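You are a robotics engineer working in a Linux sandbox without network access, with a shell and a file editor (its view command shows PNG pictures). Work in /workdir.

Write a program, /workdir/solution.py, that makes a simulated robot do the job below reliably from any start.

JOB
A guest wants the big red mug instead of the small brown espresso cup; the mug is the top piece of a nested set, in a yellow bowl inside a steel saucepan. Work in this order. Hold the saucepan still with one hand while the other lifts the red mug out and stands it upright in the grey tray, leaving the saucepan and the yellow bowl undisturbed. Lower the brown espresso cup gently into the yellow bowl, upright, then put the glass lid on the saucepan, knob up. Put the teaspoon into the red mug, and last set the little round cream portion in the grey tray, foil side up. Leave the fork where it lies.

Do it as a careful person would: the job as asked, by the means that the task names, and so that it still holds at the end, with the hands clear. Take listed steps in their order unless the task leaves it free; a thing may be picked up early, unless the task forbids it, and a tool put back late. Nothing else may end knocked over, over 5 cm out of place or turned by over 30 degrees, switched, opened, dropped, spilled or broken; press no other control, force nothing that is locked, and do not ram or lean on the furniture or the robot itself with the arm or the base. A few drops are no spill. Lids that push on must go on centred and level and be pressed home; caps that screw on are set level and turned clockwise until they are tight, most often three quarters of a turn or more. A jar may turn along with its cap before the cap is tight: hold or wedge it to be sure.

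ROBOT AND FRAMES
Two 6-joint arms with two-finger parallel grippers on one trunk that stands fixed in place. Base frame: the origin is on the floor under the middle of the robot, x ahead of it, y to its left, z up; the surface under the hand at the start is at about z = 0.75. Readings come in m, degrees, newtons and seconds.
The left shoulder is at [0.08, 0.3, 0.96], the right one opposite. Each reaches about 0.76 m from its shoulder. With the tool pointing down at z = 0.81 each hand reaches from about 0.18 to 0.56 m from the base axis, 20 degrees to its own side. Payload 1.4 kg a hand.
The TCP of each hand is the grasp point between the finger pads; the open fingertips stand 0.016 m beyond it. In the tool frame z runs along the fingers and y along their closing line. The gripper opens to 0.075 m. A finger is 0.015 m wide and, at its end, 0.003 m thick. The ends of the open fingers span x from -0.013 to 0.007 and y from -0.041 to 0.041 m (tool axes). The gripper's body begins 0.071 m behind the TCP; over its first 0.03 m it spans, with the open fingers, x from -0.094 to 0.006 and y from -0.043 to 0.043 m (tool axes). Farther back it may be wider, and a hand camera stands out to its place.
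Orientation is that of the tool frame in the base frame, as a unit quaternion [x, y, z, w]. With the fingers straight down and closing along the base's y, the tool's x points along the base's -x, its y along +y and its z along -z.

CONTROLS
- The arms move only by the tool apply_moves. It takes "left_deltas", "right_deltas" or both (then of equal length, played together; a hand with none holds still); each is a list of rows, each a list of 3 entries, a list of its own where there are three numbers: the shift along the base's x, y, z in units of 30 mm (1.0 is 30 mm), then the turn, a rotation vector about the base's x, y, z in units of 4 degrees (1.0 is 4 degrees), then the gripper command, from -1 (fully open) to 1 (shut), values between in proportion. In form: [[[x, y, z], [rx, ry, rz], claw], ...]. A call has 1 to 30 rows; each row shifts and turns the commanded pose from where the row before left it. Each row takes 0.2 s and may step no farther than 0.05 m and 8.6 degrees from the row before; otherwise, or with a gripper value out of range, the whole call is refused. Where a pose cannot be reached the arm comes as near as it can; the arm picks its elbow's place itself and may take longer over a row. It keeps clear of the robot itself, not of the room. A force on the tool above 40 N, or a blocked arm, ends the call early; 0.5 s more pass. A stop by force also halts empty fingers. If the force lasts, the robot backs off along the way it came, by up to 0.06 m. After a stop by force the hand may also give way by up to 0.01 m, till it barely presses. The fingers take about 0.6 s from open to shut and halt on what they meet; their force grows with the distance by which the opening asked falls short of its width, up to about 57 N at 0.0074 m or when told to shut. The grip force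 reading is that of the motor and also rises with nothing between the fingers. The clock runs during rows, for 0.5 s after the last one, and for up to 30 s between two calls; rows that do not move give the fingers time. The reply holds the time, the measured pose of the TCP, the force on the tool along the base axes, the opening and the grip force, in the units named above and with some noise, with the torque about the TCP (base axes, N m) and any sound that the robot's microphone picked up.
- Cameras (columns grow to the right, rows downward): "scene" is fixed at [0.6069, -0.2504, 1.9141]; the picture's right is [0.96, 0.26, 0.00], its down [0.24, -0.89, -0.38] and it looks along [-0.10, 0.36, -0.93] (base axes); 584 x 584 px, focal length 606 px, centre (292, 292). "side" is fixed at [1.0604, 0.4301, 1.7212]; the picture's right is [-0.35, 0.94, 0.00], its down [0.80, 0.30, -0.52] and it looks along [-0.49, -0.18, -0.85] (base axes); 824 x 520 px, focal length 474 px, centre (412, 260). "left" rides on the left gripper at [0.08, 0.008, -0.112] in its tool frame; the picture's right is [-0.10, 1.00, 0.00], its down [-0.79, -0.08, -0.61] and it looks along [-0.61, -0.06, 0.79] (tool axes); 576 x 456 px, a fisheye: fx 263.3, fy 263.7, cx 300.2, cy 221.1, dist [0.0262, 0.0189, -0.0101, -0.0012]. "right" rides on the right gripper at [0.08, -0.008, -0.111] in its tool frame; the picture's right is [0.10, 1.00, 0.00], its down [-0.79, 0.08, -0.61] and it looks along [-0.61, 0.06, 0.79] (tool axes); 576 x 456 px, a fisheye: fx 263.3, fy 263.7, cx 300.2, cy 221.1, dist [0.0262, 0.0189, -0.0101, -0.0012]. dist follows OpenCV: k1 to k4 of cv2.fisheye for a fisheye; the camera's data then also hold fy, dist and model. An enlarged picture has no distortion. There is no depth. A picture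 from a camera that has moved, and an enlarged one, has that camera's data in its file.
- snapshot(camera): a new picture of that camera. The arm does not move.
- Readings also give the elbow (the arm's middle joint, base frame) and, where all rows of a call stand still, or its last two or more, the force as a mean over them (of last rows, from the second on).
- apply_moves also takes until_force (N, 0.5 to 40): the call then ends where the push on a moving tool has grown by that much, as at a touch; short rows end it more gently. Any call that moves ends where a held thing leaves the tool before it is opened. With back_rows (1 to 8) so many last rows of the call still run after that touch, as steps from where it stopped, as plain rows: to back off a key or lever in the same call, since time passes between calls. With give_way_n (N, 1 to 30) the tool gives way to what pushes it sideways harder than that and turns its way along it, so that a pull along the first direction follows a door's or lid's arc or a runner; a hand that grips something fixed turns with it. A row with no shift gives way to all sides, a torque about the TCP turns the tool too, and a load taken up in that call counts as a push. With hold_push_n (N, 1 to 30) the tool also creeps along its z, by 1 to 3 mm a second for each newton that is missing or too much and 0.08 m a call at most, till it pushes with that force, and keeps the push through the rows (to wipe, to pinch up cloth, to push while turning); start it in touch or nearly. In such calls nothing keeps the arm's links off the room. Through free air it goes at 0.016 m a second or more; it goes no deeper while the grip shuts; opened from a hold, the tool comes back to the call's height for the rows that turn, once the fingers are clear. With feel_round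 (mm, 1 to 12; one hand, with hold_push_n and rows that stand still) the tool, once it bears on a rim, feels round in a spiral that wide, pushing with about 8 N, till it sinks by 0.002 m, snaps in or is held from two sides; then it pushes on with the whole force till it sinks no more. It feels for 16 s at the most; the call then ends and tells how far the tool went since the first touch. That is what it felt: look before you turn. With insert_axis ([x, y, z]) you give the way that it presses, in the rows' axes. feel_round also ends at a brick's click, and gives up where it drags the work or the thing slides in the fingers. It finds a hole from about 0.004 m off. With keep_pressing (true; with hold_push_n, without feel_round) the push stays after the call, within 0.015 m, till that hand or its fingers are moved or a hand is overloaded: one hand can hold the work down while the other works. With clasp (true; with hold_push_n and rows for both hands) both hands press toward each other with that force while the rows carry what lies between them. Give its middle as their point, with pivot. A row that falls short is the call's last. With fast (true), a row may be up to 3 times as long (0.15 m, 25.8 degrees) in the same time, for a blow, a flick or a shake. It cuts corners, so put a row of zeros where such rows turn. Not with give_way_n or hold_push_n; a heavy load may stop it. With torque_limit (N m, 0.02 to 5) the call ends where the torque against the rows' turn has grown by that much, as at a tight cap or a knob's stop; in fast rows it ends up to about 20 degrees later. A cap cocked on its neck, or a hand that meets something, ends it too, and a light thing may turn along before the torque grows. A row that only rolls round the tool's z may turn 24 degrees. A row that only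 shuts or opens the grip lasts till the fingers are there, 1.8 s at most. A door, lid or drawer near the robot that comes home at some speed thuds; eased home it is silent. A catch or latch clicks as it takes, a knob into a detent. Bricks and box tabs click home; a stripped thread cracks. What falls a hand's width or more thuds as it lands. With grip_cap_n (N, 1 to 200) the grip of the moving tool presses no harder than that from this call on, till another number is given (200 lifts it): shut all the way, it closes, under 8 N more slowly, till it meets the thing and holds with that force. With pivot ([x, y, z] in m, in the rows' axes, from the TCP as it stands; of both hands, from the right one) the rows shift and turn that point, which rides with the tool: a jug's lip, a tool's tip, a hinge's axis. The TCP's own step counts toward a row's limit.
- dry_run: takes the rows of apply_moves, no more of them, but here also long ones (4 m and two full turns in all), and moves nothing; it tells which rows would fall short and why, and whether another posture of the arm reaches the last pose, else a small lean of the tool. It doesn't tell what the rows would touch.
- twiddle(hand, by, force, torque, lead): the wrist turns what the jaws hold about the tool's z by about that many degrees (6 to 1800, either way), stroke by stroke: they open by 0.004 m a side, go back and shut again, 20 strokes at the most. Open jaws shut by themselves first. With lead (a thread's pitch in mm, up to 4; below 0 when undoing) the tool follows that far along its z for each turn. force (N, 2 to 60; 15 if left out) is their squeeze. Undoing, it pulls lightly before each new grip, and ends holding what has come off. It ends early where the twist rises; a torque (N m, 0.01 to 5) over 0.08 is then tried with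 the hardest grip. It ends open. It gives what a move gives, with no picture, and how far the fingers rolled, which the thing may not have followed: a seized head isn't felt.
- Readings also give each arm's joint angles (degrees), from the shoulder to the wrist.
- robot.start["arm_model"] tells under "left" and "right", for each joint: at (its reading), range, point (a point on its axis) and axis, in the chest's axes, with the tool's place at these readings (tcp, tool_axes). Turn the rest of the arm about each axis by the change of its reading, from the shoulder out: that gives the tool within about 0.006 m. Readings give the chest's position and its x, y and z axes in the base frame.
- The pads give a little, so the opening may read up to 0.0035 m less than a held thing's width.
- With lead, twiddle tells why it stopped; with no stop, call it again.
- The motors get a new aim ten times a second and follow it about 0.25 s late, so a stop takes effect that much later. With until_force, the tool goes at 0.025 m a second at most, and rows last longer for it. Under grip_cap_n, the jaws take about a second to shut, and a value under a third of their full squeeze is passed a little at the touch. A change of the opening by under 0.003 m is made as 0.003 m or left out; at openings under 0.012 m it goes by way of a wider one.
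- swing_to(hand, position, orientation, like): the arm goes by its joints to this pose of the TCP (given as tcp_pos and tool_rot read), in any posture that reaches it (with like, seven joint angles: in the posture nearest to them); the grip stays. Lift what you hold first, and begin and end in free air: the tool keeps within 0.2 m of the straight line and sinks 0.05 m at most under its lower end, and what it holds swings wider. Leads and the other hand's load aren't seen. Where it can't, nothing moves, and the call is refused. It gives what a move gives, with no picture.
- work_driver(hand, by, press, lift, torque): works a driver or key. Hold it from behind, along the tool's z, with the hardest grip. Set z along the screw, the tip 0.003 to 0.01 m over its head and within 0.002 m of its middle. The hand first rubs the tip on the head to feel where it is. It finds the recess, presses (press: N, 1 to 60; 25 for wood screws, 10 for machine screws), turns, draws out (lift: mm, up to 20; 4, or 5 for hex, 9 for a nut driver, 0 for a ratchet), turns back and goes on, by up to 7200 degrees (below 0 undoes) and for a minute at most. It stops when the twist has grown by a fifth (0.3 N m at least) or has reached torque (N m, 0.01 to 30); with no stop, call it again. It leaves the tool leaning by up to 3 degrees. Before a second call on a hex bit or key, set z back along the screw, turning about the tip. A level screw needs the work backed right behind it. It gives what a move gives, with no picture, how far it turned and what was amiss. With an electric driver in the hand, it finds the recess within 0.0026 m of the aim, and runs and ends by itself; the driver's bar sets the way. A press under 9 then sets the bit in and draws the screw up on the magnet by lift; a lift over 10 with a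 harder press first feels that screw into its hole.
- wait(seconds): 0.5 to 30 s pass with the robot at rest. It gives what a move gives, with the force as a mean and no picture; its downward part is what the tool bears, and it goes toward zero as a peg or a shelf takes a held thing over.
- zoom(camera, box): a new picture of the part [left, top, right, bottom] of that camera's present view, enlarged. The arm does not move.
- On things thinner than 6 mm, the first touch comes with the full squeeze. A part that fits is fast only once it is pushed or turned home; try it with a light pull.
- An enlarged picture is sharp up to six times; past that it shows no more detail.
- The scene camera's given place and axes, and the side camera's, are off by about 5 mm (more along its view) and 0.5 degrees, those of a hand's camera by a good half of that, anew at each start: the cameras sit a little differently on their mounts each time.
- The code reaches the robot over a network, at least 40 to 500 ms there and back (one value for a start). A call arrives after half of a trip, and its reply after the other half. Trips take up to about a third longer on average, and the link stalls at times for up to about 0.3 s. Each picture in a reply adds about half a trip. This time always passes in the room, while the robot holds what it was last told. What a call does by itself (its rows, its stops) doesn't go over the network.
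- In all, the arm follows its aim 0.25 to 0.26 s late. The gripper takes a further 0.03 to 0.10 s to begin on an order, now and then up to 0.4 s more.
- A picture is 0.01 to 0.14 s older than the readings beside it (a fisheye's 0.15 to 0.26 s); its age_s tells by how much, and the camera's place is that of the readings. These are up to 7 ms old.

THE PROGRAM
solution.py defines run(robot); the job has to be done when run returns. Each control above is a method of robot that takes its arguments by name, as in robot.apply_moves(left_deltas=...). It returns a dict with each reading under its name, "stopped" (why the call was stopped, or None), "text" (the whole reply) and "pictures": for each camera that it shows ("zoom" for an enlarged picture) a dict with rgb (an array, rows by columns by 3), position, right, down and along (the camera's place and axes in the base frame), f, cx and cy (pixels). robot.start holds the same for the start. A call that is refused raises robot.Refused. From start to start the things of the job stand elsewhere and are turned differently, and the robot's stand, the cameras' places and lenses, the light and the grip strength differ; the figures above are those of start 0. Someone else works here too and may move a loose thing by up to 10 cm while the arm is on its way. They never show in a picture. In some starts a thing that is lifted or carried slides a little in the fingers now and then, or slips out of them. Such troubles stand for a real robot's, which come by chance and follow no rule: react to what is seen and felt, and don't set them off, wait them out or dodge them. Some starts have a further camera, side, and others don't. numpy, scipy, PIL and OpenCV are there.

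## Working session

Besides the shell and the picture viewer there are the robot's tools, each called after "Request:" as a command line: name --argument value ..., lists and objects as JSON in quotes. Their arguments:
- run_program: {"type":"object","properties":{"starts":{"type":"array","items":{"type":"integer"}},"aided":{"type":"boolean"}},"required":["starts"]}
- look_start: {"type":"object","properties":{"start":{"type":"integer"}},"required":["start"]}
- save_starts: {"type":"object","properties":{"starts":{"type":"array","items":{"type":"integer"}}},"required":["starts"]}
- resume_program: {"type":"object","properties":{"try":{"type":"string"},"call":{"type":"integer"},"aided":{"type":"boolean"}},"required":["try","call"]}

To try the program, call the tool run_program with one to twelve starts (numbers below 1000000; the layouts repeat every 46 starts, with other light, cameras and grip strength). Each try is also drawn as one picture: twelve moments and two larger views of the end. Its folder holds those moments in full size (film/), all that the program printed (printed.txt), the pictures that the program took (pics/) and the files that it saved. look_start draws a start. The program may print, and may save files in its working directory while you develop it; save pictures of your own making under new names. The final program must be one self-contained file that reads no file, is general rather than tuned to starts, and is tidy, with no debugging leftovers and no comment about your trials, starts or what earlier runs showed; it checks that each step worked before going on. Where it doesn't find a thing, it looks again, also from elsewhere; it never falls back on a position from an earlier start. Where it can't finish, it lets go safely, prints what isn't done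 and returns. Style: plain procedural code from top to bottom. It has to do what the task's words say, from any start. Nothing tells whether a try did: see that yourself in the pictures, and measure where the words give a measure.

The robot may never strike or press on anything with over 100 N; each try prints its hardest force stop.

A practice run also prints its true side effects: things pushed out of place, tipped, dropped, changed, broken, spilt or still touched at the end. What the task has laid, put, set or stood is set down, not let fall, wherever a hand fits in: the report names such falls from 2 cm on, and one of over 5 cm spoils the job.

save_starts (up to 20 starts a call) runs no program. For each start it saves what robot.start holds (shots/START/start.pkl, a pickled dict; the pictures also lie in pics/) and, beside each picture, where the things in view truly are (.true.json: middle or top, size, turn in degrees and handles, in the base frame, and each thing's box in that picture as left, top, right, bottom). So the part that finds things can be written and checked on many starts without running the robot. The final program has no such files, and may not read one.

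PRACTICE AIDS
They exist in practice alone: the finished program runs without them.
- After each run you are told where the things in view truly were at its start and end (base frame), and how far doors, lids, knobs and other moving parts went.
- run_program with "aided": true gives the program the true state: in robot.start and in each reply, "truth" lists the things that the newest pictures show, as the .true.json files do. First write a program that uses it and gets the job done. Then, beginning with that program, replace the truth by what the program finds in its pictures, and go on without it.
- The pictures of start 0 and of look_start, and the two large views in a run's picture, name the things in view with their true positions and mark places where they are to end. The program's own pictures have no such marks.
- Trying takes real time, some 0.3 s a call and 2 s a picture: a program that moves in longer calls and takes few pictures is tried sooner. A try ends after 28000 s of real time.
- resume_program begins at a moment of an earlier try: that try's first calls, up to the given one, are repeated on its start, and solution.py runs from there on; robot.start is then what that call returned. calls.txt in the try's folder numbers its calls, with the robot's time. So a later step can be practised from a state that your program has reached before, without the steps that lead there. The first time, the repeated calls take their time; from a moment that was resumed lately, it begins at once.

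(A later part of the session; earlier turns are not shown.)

```bash
cd /workdir; cat dev/p1_base.py dev/dbg.py dev/p2_move.py
```

```text
"""Swap the red mug for the espresso cup in the nested set, then serve spoon and cream.

The fixed cameras find the things; each hand's own camera then guides the last centimetres.
Poses are 4 x 4 matrices in the base frame, lengths are in metres.
"""
import cv2
import numpy as np
from scipy.spatial.transform import Rotation

TABLE = 0.75
OPEN = 0.075
SIDE = {'left': 1, 'right': -1}

NOW = {}       # the newest readings
HAND = {}      # what is known of each hand: its aim, its errors, what it holds
THING = {}     # pose of each thing that has been found
ROBOT = None


class Trouble(Exception):
    """A step went wrong and has to be begun again."""


# ---------------------------------------------------------------- geometry

def shift(x=0., y=0., z=0.):
    x, y, z = np.broadcast_arrays(x, y, z)
    T = np.tile(np.eye(4), x.shape + (1, 1))
    T[..., :3, 3] = np.stack([x, y, z], -1)
    return T


def turn(vector):
    vector = np.asarray(vector, float)
    T = np.tile(np.eye(4), vector.shape[:-1] + (1, 1))
    T[..., :3, :3] = Rotation.from_rotvec(vector.reshape(-1, 3)).as_matrix().reshape(vector.shape + (3,))
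    return T


def pose_of(position, quaternion):
    return shift(*position) @ turn(Rotation.from_quat(quaternion).as_rotvec())


def spin(axis, degrees):
    return turn(np.multiply.outer(np.radians(degrees), np.eye(3)['xyz'.index(axis)]))


def nudge(T, by):
    """T shifted by the first three numbers and turned about its own origin by the last three."""
    by = np.asarray(by, float)
    moved = turn(by[..., 3:]) @ T
    moved[..., :3, 3] = T[..., :3, 3] + by[..., :3]
    return moved


def gap(A, B):
    """The six numbers that nudge A to B."""
    R = B[..., :3, :3] @ np.swapaxes(A[..., :3, :3], -1, -2)
    vector = Rotation.from_matrix(R.reshape(-1, 3, 3)).as_rotvec().reshape(R.shape[:-1])
    return np.concatenate([B[..., :3, 3] - A[..., :3, 3], vector], -1)


def apply(T, points):
    return points @ np.swapaxes(T[..., :3, :3], -1, -2) + T[..., None, :3, 3]


def length(v):
    return np.linalg.norm(v, axis=-1)


def tilt(T):
    return np.degrees(np.arccos(np.clip(T[..., 2, 2], -1, 1)))


def heading(T):
    return np.degrees(np.arctan2(T[..., 1, 0], T[..., 0, 0]))


def levelled(T):
    axis = np.cross(T[..., :3, 2], [0, 0, 1])
    axis = axis * (np.radians(tilt(T)) / (length(axis) + 1e-12))[..., None]
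    return nudge(T, np.concatenate([0 * axis, axis], -1))


def combos(*values):
    return [v.ravel() for v in np.meshgrid(*values, indexing='ij')]


def ring(radius, z, count=72):
    a = np.arange(count) * 2 * np.pi / count
    return np.c_[radius * np.cos(a), radius * np.sin(a), np.full(count, z)]


def pointing(towards, pitch):
    """Tool axes with the fingers swung from straight down by pitch toward a compass direction."""
    return spin('z', towards) @ spin('y', 180 - np.asarray(pitch, float))


# ---------------------------------------------------------------- arm model
# Joints: bearing, shoulder, elbow, wrist pitch, wrist yaw, roll.

SHOULDER_OUT, UPPER_ARM, FOREARM, WRIST = .02, .264, .2522, .074
WRIST_TO_TCP = np.array([.044, 0, .1664])
LOWEST = np.radians([-140, -88, 6, -74.2, -88, -118])
HIGHEST = np.radians([140, 118, 161, 101.8, 88, 118])


def arm_base(hand):
    return np.array([.06, .3 * SIDE[hand], .96])


def arm_points(hand, q):
    """Shoulder, elbow, wrist joint and wrist centre."""
    lean = np.cumsum(q[..., 1:4], -1)
    links = np.array([UPPER_ARM, FOREARM, WRIST])
    zero = 0 * lean[..., :1]
    out = SHOULDER_OUT + np.cumsum(np.concatenate([zero, links * np.sin(lean)], -1), -1)
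    up = np.cumsum(np.concatenate([zero, links * np.cos(lean)], -1), -1)
    return arm_base(hand) + np.stack([out * np.cos(q[..., :1]), out * np.sin(q[..., :1]), up], -1)


def forward(hand, q):
    d = np.degrees(q)
    T = spin('z', d[..., 0]) @ spin('y', d[..., 1:4].sum(-1)) @ spin('x', d[..., 4]) @ spin('z', d[..., 5])
    T[..., :3, 3] = arm_points(hand, q)[..., 3, :] + T[..., :3, :3] @ WRIST_TO_TCP
    return T


def inverse(hand, T):
    """Joint angles for tool poses, and how far (radians) they are from the nearest limit."""
    R = T[..., :3, :3]
    centre = T[..., :3, 3] - R @ WRIST_TO_TCP - arm_base(hand)
    bearing = np.arctan2(centre[..., 1], centre[..., 0])
    c, s = np.cos(bearing)[..., None], np.sin(bearing)[..., None]
    ahead, across = c * R[..., 0, :] + s * R[..., 1, :], c * R[..., 1, :] - s * R[..., 0, :]
    lean = np.arctan2(ahead[..., 2], R[..., 2, 2]) % (2 * np.pi)
    out = length(centre[..., :2]) - SHOULDER_OUT - WRIST * np.sin(lean)
    up = centre[..., 2] - WRIST * np.cos(lean)
    cosine = (out ** 2 + up ** 2 - UPPER_ARM ** 2 - FOREARM ** 2) / (2 * UPPER_ARM * FOREARM)
    elbow = np.arccos(np.clip(cosine, -1, np.cos(LOWEST[2])))
    shoulder = np.arctan2(out, up) - np.arctan2(FOREARM * np.sin(elbow), UPPER_ARM + FOREARM * np.cos(elbow))
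    q = np.stack([bearing, shoulder, elbow, lean - shoulder - elbow, -np.arcsin(np.clip(across[..., 2], -1, 1)),
                  np.arctan2(across[..., 0], across[..., 1])], -1)
    spare = np.minimum(q - LOWEST, HIGHEST - q)
    spare[..., 2] = np.minimum(HIGHEST[2] - elbow, 1.2 * (np.cos(LOWEST[2]) - cosine))
    return q, spare.min(-1)


import pickle as _pickle, time as _time
np.set_printoptions(precision=3, suppress=True, linewidth=200)
_LOG = []
_N = [0]
_TRUTH = {}
_NAMES = {'saucepan': 'pan', 'red mug': 'mug', 'yellow bowl': 'bowl', 'spoon tray': 'tray', 'espresso cup': 'cup',
          'saucepan lid': 'lid', 'teaspoon': 'spoon', 'cream portion': 'cream', 'fork': 'fork'}
def dbg(*a):
    with open('dbg.txt', 'a') as f: print('[%d %.0fs]' % (_N[0], NOW.get('time', 0)), *a, file=f)
def dbg_truth(reply):
    for t in reply.get('truth', []):
        n = _NAMES[t['name']]
        off = {'pan': (-.083, -.0485), 'mug': (-.0195, -.0475), 'cup': (-.013, -.03)}.get(n, (0, -t['size'][2] / 2))
        T = shift(*t['centre']) @ spin('z', t['yaw'])
        if n == 'mug' and t['tilt'] == 7: T = T @ spin('y', t['tilt'])
        _TILT[n] = t['tilt']
        _TRUTH[n] = T @ shift(off[0], 0, off[1])
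def dbg_call(control, arguments, reply):
    _N[0] += 1
    dbg_truth(reply)
    extra = [l for l in reply['text'].split('\n') if l and not l.startswith(('left_', 'right_', 'chest', 'time', 'stops so far', 'truth')) and 'allow a turn' not in l]
    if control == 'apply_moves' and (extra or reply['stopped']): dbg('!!', reply['stopped'], [e[:250] for e in extra])
def dbg_drive(hand, n, miss, free):
    h = HAND[hand]; T = reading(hand); q = inverse(hand, T)[0]
    dq = np.degrees(inverse(hand, h['aim'])[0] - q)
    _LOG.append(dict(kind='drive', hand=hand, n=n, miss=miss, free=free, q=q, dq=dq, way=h['way'].copy(), load=h['load'], holds=h['holds'], F=NOW[hand + '_ft_force']))
    if VERBOSE: dbg(' drive', hand[0], n, 'at', np.round(tool(hand)[:3, 3], 4), 'miss', np.round(miss[:3] * 1e3, 1), np.round(np.degrees(miss[3:]), 1), 'bias', np.round(h['bias'][:3] * 1e3), 'elb %.0f' % np.degrees(q[2]), 'F', NOW[hand + '_ft_force'], '' if free else 'contact')
def dbg_keep(kind, **k):
    import copy
    _LOG.append(dict(kind=kind, call=_N[0], truth=copy.deepcopy(_TRUTH), THING=copy.deepcopy(THING), HAND=copy.deepcopy(HAND), NOW={a: b for a, b in NOW.items() if a.startswith(('left_', 'right_'))}, **copy.deepcopy(k)))
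def dbg_end():
    dbg_sheet()
    _pickle.dump(_LOG, open('log.pkl', 'wb'))
VERBOSE = True
_FIT = {}
def dbg_fit(view, name, px, seen, good, miss):
    _FIT.update(view=view, name=name, px=px, seen=seen, good=good, miss=miss)
def dbg_draw(label='', crop=True, size=400):
    f = _FIT; im = np.clip(f['view']['rgb'][..., ::-1], 0, 255).astype(np.uint8)
    im = np.where(f['view']['seen'][..., None] > 0, im, im // 2 + np.uint8([50, 0, 0]))
    px = np.clip(f['px'], 0, im.shape[1::-1]); lo, hi = px.min(0), px.max(0); c = (lo + hi) / 2; r = max((hi - lo).max() / 2 + 25, 70) if crop else 290
    k = size / (2 * r); M = np.array([[k, 0, size / 2 - k * c[0]], [0, k, size / 2 - k * c[1]]])
    im = cv2.warpAffine(im, M, (size, size), flags=cv2.INTER_CUBIC)
    for p, s, g in zip(f['px'] * k + M[:, 2], f['seen'], f['good']):
        if np.abs(p).max() < 2000: cv2.circle(im, (int(p[0] * 16), int(p[1] * 16)), 14, (0, 255, 0) if g > .5 else (255, 0, 255) if s else (255, 200, 0), -1, cv2.LINE_AA, 4)
    cv2.putText(im, label, (3, size - 6), 0, .45, (0, 0, 0), 3); cv2.putText(im, label, (3, size - 6), 0, .45, (255, 255, 255), 1)
    return im
_SP = []
def dbg_spot(s): _SP.append(float(s))

_IMS = []
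def dbg_look(hand, name, picture, guess, found, quality, doubt):
    g = gap(guess, found); h = HAND.get(hand, dict(offset=(found - _TRUTH.get(name, found))[:3, 3]))
    dbg('LOOK' if doubt > 0 else 'HOLD', hand[0], name, 'doubt %.3f q %.2f' % (abs(doubt), quality), np.round(g[:3] * 1e3, 1), np.round(np.degrees(g[3:]), 1), 'offset', np.round(h['offset'] * 1e3), '#%d' % len(_IMS))
    _IMS.append(dbg_draw('%d %s %s %.2f' % (len(_IMS), hand[0], name, quality), size=260))
    dbg_keep('look', hand=hand, name=name, pic=picture, guess=guess, found=found, quality=quality, doubt=doubt)
def dbg_sheet():
    ims = list(_IMS)
    if not ims: return
    while len(ims) % 6: ims.append(0 * ims[0])
    cv2.imwrite('fits.jpg', np.vstack([np.hstack(ims[i:i + 6]) for i in range(0, len(ims), 6)]))
_SHOWN = {}
def dbg_true(*names):
    o = ''
    for n in names:
        if n in _TRUTH and (n not in _SHOWN or np.abs(_SHOWN[n] - _TRUTH[n]).max() > .0008):
            if n in _SHOWN: o += ' | %s %s y%.0f t%s' % (n, np.round(_TRUTH[n][:3, 3], 4), heading(_TRUTH[n]), _TILT.get(n))
            _SHOWN[n] = _TRUTH[n].copy()
    if o: dbg('truth', o)
_TILT = {}


# ---------------------------------------------------------------- moving
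# The joints are soft and stick, so the aim leads each joint by its friction and by the sag of the load.

SOFTNESS = np.array([0, 1 / 80, 1 / 65, 1 / 15, 0, 0])    # radians per N m
PLAY = .17    # degrees by which the first joint trails its motor


def call(control, **arguments):
    reply = getattr(ROBOT, control)(**arguments)
    NOW.update(reply)
    dbg_call(control, arguments, reply)  # DBG
    return reply


def motor_pose(hand):
    return pose_of(NOW[hand + '_tcp_pos'], NOW[hand + '_tool_rot'])


def reading(hand):
    base = arm_base(hand)
    return shift(*base) @ spin('z', -PLAY * HAND[hand]['way'][0]) @ shift(*-base) @ motor_pose(hand)


def corrected(hand, T):
    """A tool pose as read, corrected by what the hand's camera has shown."""
    return shift(*HAND[hand]['offset']) @ T @ HAND[hand]['twist']


def tool(hand):
    return corrected(hand, reading(hand))


def as_read(hand, T):
    return shift(*-HAND[hand]['offset']) @ T @ HAND[hand]['twist'].T


def opening(hand):
    return NOW[hand + '_gripper_width']


def wake(hand):
    HAND[hand] = dict(aim=motor_pose(hand), bias=np.zeros(6), way=np.zeros(6), claw=-1., load=0.,
                      offset=np.zeros(3), twist=np.eye(4), mount=np.eye(4), gauged=.5, holds=None, grip=None)


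def sag(hand, q, load):
    """How far each joint gives under a load (N) at the tool."""
    out = length(arm_points(hand, q)[..., :2] - arm_base(hand)[:2])
    lever = np.zeros_like(q)
    lever[..., 1:4] = length(forward(hand, q)[..., None, :2, 3] - arm_base(hand)[:2]) - out[..., :3]
    return SOFTNESS * lever * np.asarray(load)[..., None]


def lead(hand, q, way, load):
    """How far each joint's aim must lie beyond the angle that it is to reach."""
    reach = length(forward(hand, q)[..., :2, 3] - arm_base(hand)[:2])
    friction = np.radians([.17 + PLAY, .2, .25, .17, .25, .22]) + np.multiply.outer(reach, np.radians([0, .8, 0, 0, 0, 0]))
    return friction * way - sag(hand, q, load)


def drive(hand, path, free=True, load=None, **options):
    """Play a path, one pose a row. In free air the error that is left goes into the next aim."""
    h = HAND[hand]
    wanted = as_read(hand, path)
    q = np.clip(inverse(hand, wanted)[0], LOWEST, HIGHEST)
    last = inverse(hand, reading(hand))[0]
    ways = []
    for k in range(len(q)):
        ahead = q[min(k + 1, len(q) - 1)] - last
        moving = np.abs(ahead) > 8e-4
        h['way'] = np.where(moving, np.sign(ahead), h['way'])
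        last = np.where(moving, q[k], last)
        ways.append(h['way'])
    loads = np.linspace(h['load'], h['load'] if load is None else load, len(q) + 1)[1:]
    h['load'] = loads[-1]
    biased = np.clip(inverse(hand, nudge(wanted, h['bias']))[0], LOWEST, HIGHEST)
    rows = []
    for aim in forward(hand, np.clip(biased + lead(hand, q, np.array(ways), loads), LOWEST, HIGHEST)):
        step = gap(h['aim'], aim)
        parts = int(max(length(step[:3]) / .048, length(step[3:]) / .145)) + 1
        rows += [[(step[:3] / parts / .03).tolist(), (np.degrees(step[3:]) / parts / 4).tolist(), h['claw']]] * parts
        h['aim'] = aim
    for first in range(0, len(rows), 30):
        reply = call('apply_moves', **{hand + '_deltas': rows[first:first + 30]}, **options)
        if reply['stopped'] or any('out of reach' in key for key in reply):
            h.update(aim=motor_pose(hand), bias=np.zeros(6))
            if reply['stopped']:
                h['way'] = np.zeros(6)
                raise Trouble(reply['stopped'])
            h['aim'] = forward(hand, inverse(hand, reading(hand))[0] + lead(hand, q[-1], h['way'], h['load']))
            return
    miss = gap(reading(hand), forward(hand, q[-1]))
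    dbg_drive(hand, len(rows), miss, free)  # DBG
    if free:
        h['bias'] = np.clip(h['bias'] + miss, [-.03] * 3 + [-.08] * 3, [.03] * 3 + [.08] * 3)


def eased(distance, angle, step):
    """Fractions of a move, row by row, that begin and end slowly."""
    rows = int(np.ceil(1.4 * max(distance / step, angle / (4 * step)))) + 1
    return .5 - .5 * np.cos(np.pi * np.arange(1, rows + 1) / rows)


def line(start, end, step):
    whole = gap(start, end)
    return nudge(start, np.outer(eased(length(whole[:3]), length(whole[3:]), step), whole))


def settle(hand, target, within):
    for _ in range(4):
        miss = gap(tool(hand), target)
        if length(miss[:3]) < within and length(miss[3:]) < 15 * within:
            return
        drive(hand, line(tool(hand), target, .006))
        if length(gap(tool(hand), target)[:3]) > max(.012, within):
            raise Trouble('the %s hand does not get where it is sent' % hand)


def glide(hand, target, step=.012, within=.002):
    """Go straight to a pose through free air."""
    drive(hand, line(tool(hand), target, step))
    settle(hand, target, within)


def set_jaws(hand, width, force=200):
    h = HAND[hand]
    h['claw'] = float(np.clip(1 - 2 * width / OPEN, -1, 1))
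    call('apply_moves', **{hand + '_deltas': [[[0, 0, 0], [0, 0, 0], h['claw']]]}, grip_cap_n=force)
    dbg('jaws', hand, width, opening(hand), NOW[hand + '_grasp_force'])  # DBG
```

```bash
cd /workdir; cat dev/p3_see.py
```

```text
# ---------------------------------------------------------------- fitting outlines to pictures
# Each thing's frame has its origin on its underside and its x along its handle (the spoon's: toward its bowl).
# A shape is a list of parts. A part is a set of points, whose outline in the picture is an edge of a given tone.

TONES = {'dark': (-.33, -.33, -.33), 'red': (1, -1.2, 0), 'grey': (-.8, 0, 1), 'yellow': (.4, .6, -1.3), 'any': None}


def part(points, tone, solid=True, keep=lambda p, eye: p[:, 0] < 9):
    return np.array(points, float), tone, solid, keep


def mirrored(half):
    return np.r_[half, np.array(half)[::-1] * [1, -1, 1]]


def rings(*profile):
    return np.concatenate([ring(radius, z) for radius, z in profile])


def facing(points, eye):
    """1 for points of a round thing on the eye's side, -1 on the far side; more the higher the eye is."""
    return points[:, :2] @ eye[:2] / length(points[:, :2]) / length(eye[:2]) + 1.5 * eye[2] / length(eye)


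def rectangle(x, y, z):
    return mirrored([(x, y - .006, z), (x - .006, y, z), (.006 - x, y, z), (-x, y - .006, z)])


FINGER = np.array([(-.04, .0375, -.034), (-.022, .0375, -.004), (-.008, .0375, .0095), (.004, .0375, .012),
                   (.004, .0405, .0158), (.004, .042, .011), (.004, .0437, .004), (.004, .0455, -.005),
                   (.004, .048, -.013), (.004, .051, -.021), (.004, .056, -.032), (.004, .0595, -.042),
                   (.004, .063, -.056)])
PAN_HANDLE = mirrored([(.1, .0085, .078), (.15, .01, .083), (.2, .0113, .087), (.243, .012, .092), (.252, .008, .093),
                       (.256, .002, .093)])
SPOON_HANDLE = mirrored([(.023, .003, .005), (-.0595, .0075, .002), (-.0645, .0035, .002)])
SHAPES = {
    'fingers': [part(FINGER * [1, side, 1], 'dark', False, lambda p, eye: (p[:, 0] > .003) | (np.abs(p[:, 0] + .022) < .008))
                for side in (1, -1)],
    'pan': [part(ring(.0885, .0915), 'any'), part(PAN_HANDLE, 'any', False, lambda p, eye: p[:, 0] > .115)],
    'bowl': [part(ring(.068, .06), 'any')],
    'mug': [part(rings((.0396, .094), (.0396, .04)), 'red', keep=lambda p, eye: p[:, 2] > .06),
            part(ring(.0358, .095), 'any', keep=lambda p, eye: p[:, 2] < eye[2] - .02)],
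    'cup': [part(ring(.032, .0595), 'dark'), part(ring(.029, .06), 'dark')],
    'lid': [part(rings((.0803, 0), (.088, .0095), (.09, .0115)), 'any',
                 keep=lambda p, eye: ((p[:, 2] < 1e-4) | (p[:, 2] > .009)) & (facing(p, eye) > -.4)),
            part(ring(.0817, .014), 'any', keep=lambda p, eye: facing(p, eye) > .2),
            part(rings((.012, .058), (.0185, .0565), (.0203, .054), (.019, .051), (.011, .044)), 'dark',
                 keep=lambda p, eye: p[:, 2] > .048)],
    'cream': [part(rings((.0208, .019), (.0145, .001)), 'dark')],
    'spoon': [part(SPOON_HANDLE, 'any', False, lambda p, eye: p[:, 0] < .018),
              *2 * [part(ring(1, .008) * [.0205, .0135, 1] + [.044, 0, 0], 'any')]],    # the bowl tells it from a fork
    'tray': [part(rectangle(.102, .1125, .028), 'grey')],
}


def as_view(picture):
    """A picture with its camera's pose and lens."""
    T = shift(*picture['position'])
    T[:3, :3] = Rotation.from_matrix(np.c_[picture['right'], picture['down'], picture['along']]).as_matrix()
    rgb = np.asarray(picture['rgb'], np.float32)
    return dict(T=T, rgb=rgb, focal=np.array([picture['f'], picture.get('fy', picture['f'])]),
                centre=np.array([picture['cx'], picture['cy']]) - .5, seen=np.ones(rgb.shape[:2], np.uint8),
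                dist=picture['dist'] if picture.get('model') == 'fisheye' else None)


def project(view, points):
    local = (points - view['T'][:3, 3]) @ view['T'][:3, :3]
    if view['dist'] is None:
        return view['centre'] + view['focal'] * local[..., :2] / np.maximum(local[..., 2:], 1e-3)
    off = np.hypot(local[..., :1], local[..., 1:2]) + 1e-9
    angle = np.arctan2(off, local[..., 2:])
    bent = angle * np.polyval([*view['dist'][::-1], 1], np.minimum(angle * angle, 1.6))
    return view['centre'] + view['focal'] * local[..., :2] * (bent / off)


def sample(image, pixels):
    pixels = np.clip(pixels, -9, 9999).astype(np.float32)
    return cv2.remap(image, pixels[..., 0], pixels[..., 1], cv2.INTER_LINEAR)


def outline(points, eye):
    """The points that bound a convex solid as seen from eye, in order."""
    ahead = points.mean(0) - eye
    flat = (points - eye) @ np.linalg.svd(ahead[None])[2][1:].T / ((points - eye) @ ahead)[:, None]
    return points[cv2.convexHull(flat.astype(np.float32), returnPoints=False)[:, 0]]


def spaced(corners, spacing):
    loop = np.r_[corners, corners[:1]]
    run = np.r_[0, np.cumsum(length(np.diff(loop, axis=0)))]
    return np.stack([np.interp(np.arange(0, run[-1], spacing), run, axis) for axis in loop.T], -1)


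def hide(view, T, points):
    """Mark what a convex solid covers in the picture."""
    edge = spaced(outline(apply(T, points), view['T'][:3, 3]), .005)
    edge = [np.clip(project(view, edge), -3000, 3000).astype(np.int32)]
    cv2.fillPoly(view['seen'], edge, 0)
    cv2.polylines(view['seen'], edge, True, 0, 7)


def trace(view, name, T, count):
    """Points spread over the shape's outline, with their outward normals in the picture and their tones."""
    eye = apply(np.linalg.inv(T), view['T'][None, :3, 3])[0]
    found = []
    for corners, tone, solid, keep in SHAPES[name]:
        points = spaced(outline(corners, eye) if solid else corners, .0005)
        pixels = project(view, apply(T, points))
        along = np.roll(pixels, -1, 0) - np.roll(pixels, 1, 0)
        normals = along[:, ::-1] * [1, -1] / (length(along)[:, None] + 1e-9)
        normals *= np.sign(((pixels - pixels.mean(0)) * normals).sum())
        shown = np.where(sample(view['seen'], pixels[None])[0], 1, .3)
        found.append((points, normals, np.full(len(points), tone), length(along) * keep(points, eye) * shown))
    points, normals, tones, extent = (np.concatenate(column) for column in zip(*found))
    chosen = np.searchsorted(np.cumsum(extent), (np.arange(count) + .5) / count * extent.sum())
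    return points[chosen], normals[chosen], tones[chosen]


def contrast(step, tone):
    """How much a change of colour, from outside to inside, looks like an edge of this tone."""
    if TONES[tone] is not None:
        return np.maximum(step @ np.float32(TONES[tone]), 0)
    mean = step.mean(-1, keepdims=True)
    return np.sqrt(mean[..., 0] ** 2 + 2 * ((step - mean) ** 2).sum(-1))


def compass(normals):
    return np.round(np.arctan2(normals[:, 1], normals[:, 0]) * 8 / np.pi).astype(int) % 16


def edge_maps(view, tones, directions):
    """For each tone and each of 16 outward directions, how clear an edge there is at each pixel."""
    smooth = cv2.GaussianBlur(view['rgb'], (0, 0), 1.)
    level = smooth.mean(-1, keepdims=True) + 25
    dx, dy = (cv2.Sobel(smooth, -1, *order) / (-3 * level) for order in ((1, 0), (0, 1)))
    maps = {}
    for tone, k in set(zip(tones, directions)):
        c, s = float(np.cos(k * np.pi / 8)), float(np.sin(k * np.pi / 8))
        clear = np.maximum(contrast(c * dx + s * dy, tone) - contrast(s * dx - c * dy, 'any'), 0)
        maps[tone, k] = clear / (clear + .08)
    return maps


def sensitivity(view, T, points, normals, sigma):
    """Pixels that each outline point moves outward for one sigma of each of the pose's six numbers."""
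    moved = project(view, apply(nudge(T, np.diag(sigma) * .01), points)) - project(view, apply(T, points))
    return (moved * normals).sum(-1).T * 100


def search(view, name, guess, sigma):
    """The likeliest offsets (in sigmas) from the guess, found by trying many and improving the best."""
    points, normals, tones = trace(view, name, guess, 80)
    directions = compass(normals)
    maps = edge_maps(view, tones, directions)
    J = sensitivity(view, guess, points, normals, sigma)
    chance = np.random.default_rng(0)
    crowd = np.r_[np.zeros((1, 6)), chance.normal(size=(9000, 6))][:, None]
    for blur, stride in ((4, 5), (3, 3), (2, 2), (1, 1.2), (1, 0)):
        pixels = project(view, apply(nudge(guess, crowd.reshape(-1, 6) * sigma), points))
        seen = sample(view['seen'], pixels)
        score = 0
        for (tone, k), clear in maps.items():
            these = (tones == tone) & (directions == k)
            spread = cv2.blur(cv2.dilate(clear, np.ones((2 * blur - 1,) * 2)), (2 * blur - 1,) * 2)
            score = score + (sample(spread, pixels[:, these]) * seen[:, these]).sum(1)
        score = (score + .25 * (1 - seen).sum(1)) / len(points)
        score = score.reshape(crowd.shape[:2]) - .006 * (crowd ** 2).sum(-1)
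        best = crowd[np.arange(len(crowd)), score.argmax(1)][np.argsort(-score.max(1))[:40]]
        scatter = np.linalg.inv(J.T @ J / len(J) / (stride / 2 + 1e-6) ** 2 + 4 * np.eye(6))
        crowd = best[:, None] + np.r_[np.zeros((1, 6)), chance.normal(size=(50, 6)) @ np.linalg.cholesky(scatter).T]
    return best


def refine(view, name, guess, sigma, offset):
    """Draw the outline onto the nearest edges. Returns the pose and the share of the outline that lies on one."""
    smooth = cv2.GaussianBlur(view['rgb'], (0, 0), .8)
    across = np.arange(-6, 6.01, .5)
    for reach in (3, 3, 2, 2, 1.5, 1.5, 1.5):
        T = nudge(guess, offset * sigma)
        points, normals, tones = trace(view, name, T, 200)
        pixels = project(view, apply(T, points))[:, None] + normals[:, None] * across[:, None]
        seen = sample(view['seen'], pixels)[:, 6:-6].min(1) > 0
        colours = sample(smooth, pixels)
        steps = (colours[:, :-4] - colours[:, 4:]) / (colours.mean((1, 2), keepdims=True) + 25)
        strength = np.zeros(steps.shape[:2])
        for tone in set(tones):
            strength[tones == tone] = contrast(steps[tones == tone], tone)
        before, here, after = strength[:, :-2], strength[:, 1:-1], strength[:, 2:]
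        peaks = (here >= before) & (here > after)
        places = across[3:-3] + .25 * peaks * (before - after) / np.minimum(before - 2 * here + after, -1e-9)
        choice = np.arange(len(points)), (peaks * here * np.exp(-.5 * (places / reach) ** 2)).argmax(1)
        miss, clear = places[choice], (peaks * here)[choice]
        weight = seen * clear / (clear + .05) / (1 + (2 * miss / reach) ** 2) * 80 / len(points)
        J = sensitivity(view, T, points, normals, sigma)
        offset = offset + np.linalg.solve(J.T * weight @ J + np.eye(6), J.T * weight @ miss - offset)
    beside = normals[:, None, ::-1] * [1, -1]
    on_edge = pixels[:, 12:13] + normals[:, None] * miss[:, None, None]
    crossed = contrast((sample(smooth, on_edge + beside) - sample(smooth, on_edge - beside))[:, 0], 'any')
    clear = clear - crossed / (colours.mean((1, 2)) + 25)
    good = seen * np.clip(clear / .06, 0, 1) * np.clip(2 - np.abs(miss), 0, 1)
    dbg_fit(view, name, pixels[:, 12], seen, good, miss)  # DBG
    return nudge(guess, offset * sigma), good.sum() / max(seen.sum(), .4 * len(seen))


def fit(view, name, guess, across, height, lean, yaw):
    """The pose of a shape near a guess that may be off by these amounts (m, m, degrees, degrees), and its quality."""
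    sigma = np.r_[across, across, height, np.radians([lean, lean, yaw])]
    return refine(view, name, guess, sigma, search(view, name, guess, sigma)[0])
```

```bash
cd /workdir; cat dev/p3b_find.py
```

```text
# ---------------------------------------------------------------- looking with a hand's camera

BULK = {
    'mug': rings((.04, 0), (.04, .095)), 'cup': rings((.024, 0), (.032, .03), (.032, .06)),
    'lid': rings((.081, 0), (.091, .012), (.06, .024)), 'cream': rings((.015, 0), (.021, .019)),
    'pan': rings((.085, 0), (.089, .092)),
    'spoon': mirrored([(-.065, .008, .002), (.065, .014, .008)]),
}
HAS_YAW = ('pan', 'spoon', 'tray')


def hide_hand(view, T, width):
    """Mark what the fingers and the gripper's body cover."""
    for side in (1, -1):
        finger = [(.004, 0, .016), (.004, .003, .016), (-.008, 0, .014), (-.09, 0, -.066), (.004, 0, -.07),
                  (.004, .026, -.05), (.004, .028, -.07)]
        hide(view, T, (np.array(finger) + [0, width / 2, 0]) * [1, side, 1])
    hide(view, T, np.c_[tuple(combos([-.09, .008], [-.06, .06], [-.062, -.1]))])
    hide(view, T, np.c_[tuple(combos([-.07, -.012], [-.035, .035], [-.1, -.2]))])


def hand_view(hand, picture, but=None):
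    """A hand camera's picture, placed by the corrected tool pose, with the hand and what it holds masked."""
    view, h = as_view(picture), HAND[hand]
    view['T'] = tool(hand) @ h['mount'] @ np.linalg.inv(motor_pose(hand)) @ view['T']
    if view['dist'] is not None:
        view['seen'] = cv2.circle(0 * view['seen'], tuple(int(c) for c in view['centre']), 282, 1, -1)
    hide_hand(view, tool(hand), opening(hand))
    if h['holds'] in BULK and h['holds'] != but:
        hide(view, carried(hand), BULK[h['holds']])
    return view


def carried(hand):
    return tool(hand) @ np.linalg.inv(HAND[hand]['grip'])


def gauge_mount(hand, picture):
    """Find how the camera really sits, from the outline of the open fingers."""
    found, quality = fit(as_view(picture), 'fingers', motor_pose(hand), .003, .003, .3, .3)
    dbg('mount', hand, np.round(gap(motor_pose(hand), found)[:3] * 1e3, 1), quality)  # DBG
    if quality > HAND[hand]['gauged']:
        HAND[hand].update(mount=np.linalg.inv(found) @ motor_pose(hand), gauged=quality)


def glance(camera):
    return call('snapshot', camera=camera)['pictures'][camera]


def locate(hand, picture, name, doubt):
    """Correct the hand's pose, which may be off by doubt (m), from a thing that it sees. Returns the correction."""
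    found, quality = fit(hand_view(hand, picture), name, THING[name], doubt, .75 * doubt, 200 * doubt + .4,
                         (250 * doubt + 1) * (name in HAS_YAW))
    before = tool(hand)
    dbg_look(hand, name, picture, THING[name], found, quality, doubt)  # DBG
    if quality < .5:
        raise Trouble('the %s hand does not see the %s where it was' % (hand, name))
    really = THING[name] @ np.linalg.inv(found) @ before
    if length(gap(reading(hand), really)[:3]) > .055 or length(gap(reading(hand), really)[3:]) > .25:
        raise Trouble('the %s is not where it was' % name)
    HAND[hand]['offset'] = really[:3, 3] - reading(hand)[:3, 3]
    HAND[hand]['twist'] = np.linalg.inv(shift(*HAND[hand]['offset']) @ reading(hand)) @ really
    return length(gap(THING[name], found)[:3])


def in_sight(hand, tools, name):
    """The share of a thing's top that the hand's camera has in its picture, above the gripper, at these poses."""
    start = ROBOT.start
    view = as_view(start['pictures'][hand])
    first = pose_of(start[hand + '_tcp_pos'], start[hand + '_tool_rot'])
    points = apply(first @ np.linalg.inv(tools) @ THING[name], SHAPES[name][-1 if name == 'mug' else 0][0])
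    across, down = np.moveaxis(project(view, points) - view['centre'], -1, 0)
    return ((np.hypot(across, down) < 260) & (down > -200) & (down < 90)).mean(-1)


def check_hold(hand, picture, doubt):
    """Find how the held thing sits in the fingers."""
    name = HAND[hand]['holds']
    found, quality = fit(hand_view(hand, picture, name), name, carried(hand), doubt, doubt, 1000 * doubt,
                         1000 * doubt * (name in HAS_YAW))
    dbg_look(hand, name, picture, carried(hand), found, quality, -doubt)  # DBG
    if quality > .5:
        HAND[hand]['grip'] = np.linalg.inv(found) @ tool(hand)
    return quality > .5


# ---------------------------------------------------------------- looking with the fixed cameras

TOPS = {'pan': .09, 'mug': .095, 'tray': .028, 'lid': .012, 'cup': .06, 'cream': .019, 'spoon': .005}
SPAN = {'pan': .55, 'tray': .4}    # width of an enlarged view, for the larger things
NESTED = {'mug': .028, 'cup': .019, 'lid': .082}    # height over the table when in or on the pan
RISE = {}    # how much higher each fixed camera is than given
HANDLES = {'mug': ([.048, .056, .064, .07, .073], [.078, .077, .074, .067, .055], .007),    # radii, heights, half width
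           'cup': ([.038, .044, .05, .053, .054], [.049, .048, .045, .04, .033], .003)}


def fixed_view(camera, picture):
    """A fixed camera's picture with the arms masked."""
    view = as_view(picture)
    view['T'][2, 3] += RISE.get(camera, 0.)
    for hand in SIDE:
        hide_hand(view, tool(hand), opening(hand))
        joints = arm_points(hand, inverse(hand, tool(hand))[0])
        for k in range(3):
            hide(view, np.eye(4), (joints[k:k + 2, None] + ring(.045, 0, 8)).reshape(-1, 3))
    return view


def zoom_on(camera, centre, size):
    """An enlarged view of a fixed camera, size (m) wide."""
    whole = as_view(ROBOT.start['pictures'][camera])
    half = whole['focal'][0] * size / 2 / length(centre - whole['T'][:3, 3])
    corner = np.clip(project(whole, centre) - half, 0, np.array(whole['rgb'].shape[1::-1]) - 2 * half)
    box = [int(edge) for edge in np.r_[corner, corner + 2 * half]]
    return fixed_view(camera, call('zoom', camera=camera, box=box)['pictures']['zoom'])


def on_level(view, T, z, top):
    """The pose slid along the line of sight to its top (m above its origin) until its origin is at the height z."""
    ray = apply(T, np.array([[0, 0, top]]))[0] - view['T'][:3, 3]
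    return shift(*ray * (z - T[2, 3]) / ray[2]) @ T


def from_above(hand, doubt):
    """Correct the hand's place from where the scene camera sees what it holds."""
    name, guess = HAND[hand]['holds'], carried(hand)
    view = zoom_on('scene', guess[:3, 3], .3)
    found, quality = fit(view, name, guess, doubt, .01, 1.5, 0)
    found = on_level(view, found, guess[2, 3], TOPS[name])
    dbg_look(hand, name, None, guess, found, quality, doubt)  # DBG
    if quality > .5:
        HAND[hand]['offset'] += gap(guess, found)[:3]
    return quality > .5


def apart(A, B):
    """The distance between two poses as seen from above."""
    return length(A[..., :2, 3] - B[..., :2, 3])


def in_pan(name):
    return name in THING and 'pan' in THING and apart(THING[name], THING['pan']) < .05


def in_tray(T, inset=0.):
    return (np.abs((np.linalg.inv(THING['tray']) @ T)[:2, 3]) < np.array([.098, .108]) - inset).all()


def level(name, T):
    """The height of a thing's underside when it stands at this place."""
    if name in NESTED and apart(T, THING['pan']) < .05:
        return TABLE + NESTED[name]
    return TABLE + .003 * (name != 'tray' and 'tray' in THING and in_tray(T))


def plan_view(view, z, step):
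    """The picture laid flat on the level z, as a camera high above would see it."""
    x, y = np.meshgrid(np.arange(.1, 1., step), np.arange(.8, -.6, -step))
    pixels = project(view, np.stack([x, y, 0 * x + z], -1))
    rows, columns = np.nonzero(sample(view['seen'], pixels))
    used = np.s_[rows.min():rows.max() + 1, columns.min():columns.max() + 1]
    return dict(rgb=sample(view['rgb'], pixels[used]), seen=sample(view['seen'], pixels[used]), x=x[used], y=y[used],
                T=shift(1e-5, 0, 100) @ spin('x', 180), focal=np.full(2, 100 / step), centre=np.zeros(2), dist=None)


def spot(view, name, step):
    """The poses at which most of a thing's outline lies on edges of a picture, the likeliest first."""
    for other in set(BULK) & set(THING) - {name, 'pan' if name == 'mug' else ''}:
        if name not in ('pan', 'tray'):
            hide(view, THING[other], BULK[other])
    plan = plan_view(view, TABLE + TOPS[name], step)
    (height, width), border = plan['x'].shape, int(.27 / step)
    tones = {tone for _, tone, _, _ in SHAPES[name]}
    maps = edge_maps(plan, *combos(list(tones), range(16)))
    maps = {key: np.pad(clear * plan['seen'], border) for key, clear in maps.items()}
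    best, yaws = np.zeros((2, height, width), np.float32)
    for yaw in np.arange(0, 360, 3) if name in HAS_YAW else [0]:
        points, normals, tones = trace(plan, name, spin('z', yaw), 60)
        pixels = np.round(project(plan, apply(spin('z', yaw), points))).astype(int) + border
        score = sum(maps[tone, k][v:v + height, u:u + width] for (u, v), tone, k in zip(pixels, tones, compass(normals)))
        yaws[score > best] = yaw
        best = np.maximum(best, score)
    poses = []
    for _ in range(3):
        k = np.unravel_index(best.argmax(), best.shape)
        poses.append(shift(plan['x'][k], plan['y'][k], TABLE) @ spin('z', yaws[k]))
        dbg_spot(best[k] / 60)  # DBG
        best[np.hypot(plan['x'] - plan['x'][k], plan['y'] - plan['y'][k]) < .04] = 0
    return [on_level(view, T, level(name, T), TOPS[name]) for T in poses]


def handle_yaw(view, name, T):
    """The turn at which a strip that leaves the wall differs most from what lies beside it."""
    radii, heights, half = HANDLES[name]
    k, across = combos(range(5), [-half - .014, -half / 3, 0, half / 3, half + .014])
    yaws = np.arange(0, 360, 3)
    pixels = project(view, apply(T @ spin('z', yaws), np.c_[np.take(radii, k), across, np.take(heights, k)]))
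    colours = np.log(sample(view['rgb'], pixels) + 20).reshape(len(yaws), 5, 5, 3)
    steps = colours[:, :, 1:4].mean(2, keepdims=True) - colours[:, :, ::4]
    return yaws[contrast(steps, SHAPES[name][0][1]).mean((1, 2)).argmax()]


def examine(camera, name, guess):
    """A thing's pose from an enlarged picture of the place where it should be, or None if it isn't there."""
    view = zoom_on(camera, guess[:3, 3] + [0, 0, TOPS[name]], SPAN.get(name, .26))
    if name == 'pan' and in_pan('lid'):
        hide(view, THING['lid'], BULK['lid'] * [1.1, 1.1, 1])
    height, lean = .004 if camera in RISE else .015, 2 if name == 'lid' else .5
    fits = [fit(view, name, levelled(guess) @ spin('z', yaw), .008, height, lean, 4 * (name in HAS_YAW))
            for yaw in ((0, 90) if name == 'tray' else (0,))]
    found, quality = max(fits, key=lambda both: both[1])
    dbg_look(camera, name, None, guess, on_level(view, found, level(name, found), TOPS[name]), quality, .008)  # DBG
    if quality < {'tray': .65, 'spoon': .55}.get(name, .5):
        return None
    if name == 'pan' and camera not in RISE:    # its size in the picture tells how far off the camera is
        RISE[camera] = TABLE - found[2, 3]
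        return examine(camera, name, shift(z=RISE[camera]) @ found)
    found = on_level(view, found if name == 'lid' else levelled(found), level(name, found), TOPS[name])
    if name in HANDLES:
        found = found @ spin('z', handle_yaw(view, name, found))
    if name == 'mug' and apart(found, THING['pan']) < .05:    # its foot is in the middle, so it leans
        lean = np.cross([0, 0, 1], found[:3, 3] - THING['pan'][:3, 3]) / TOPS[name]
        found = shift(*THING['pan'][:2, 3], found[2, 3]) @ turn(lean) @ spin('z', heading(found))
    return found


def guesses(name):
    """Where to look for a thing, and with which camera: where it was, then all over, ever more closely."""
    cameras = [camera for camera in ('scene', 'side') if camera in ROBOT.start['pictures']]
    if name in THING:
        yield 'scene', THING[name]
    for camera in cameras:
        if name != 'spoon':    # too thin for the whole picture
            for guess in spot(fixed_view(camera, glance(camera)), name, .002):
                yield camera, guess
        for x, y in zip(*combos([.33, .66], [.45, .12, -.25])):
            for guess in spot(zoom_on(camera, np.array([x, y, TABLE]), .5), name, .001)[:2]:
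                yield camera, guess


def find(name):
    for camera, guess in guesses(name):
        found = examine(camera, name, guess)
        if found is not None:
            THING[name] = found
            return
    raise Trouble('the %s is nowhere to be seen' % name)


def hidden(name):
    """Whether an arm, the lid or the mug keeps the scene camera from seeing a thing where it was."""
    if name not in THING:
        return False
    view = fixed_view('scene', ROBOT.start['pictures']['scene'])
    top = project(view, apply(THING[name], SHAPES[name][0][0]))
    covered = name == 'cup' and in_pan('cup') and in_pan('lid')
    return covered or sample(view['seen'], top[None]).mean() < .6 or (name == 'spoon' and spoon_in_mug())


def spoon_in_mug():
    return tilt(THING['spoon']) > 40
```

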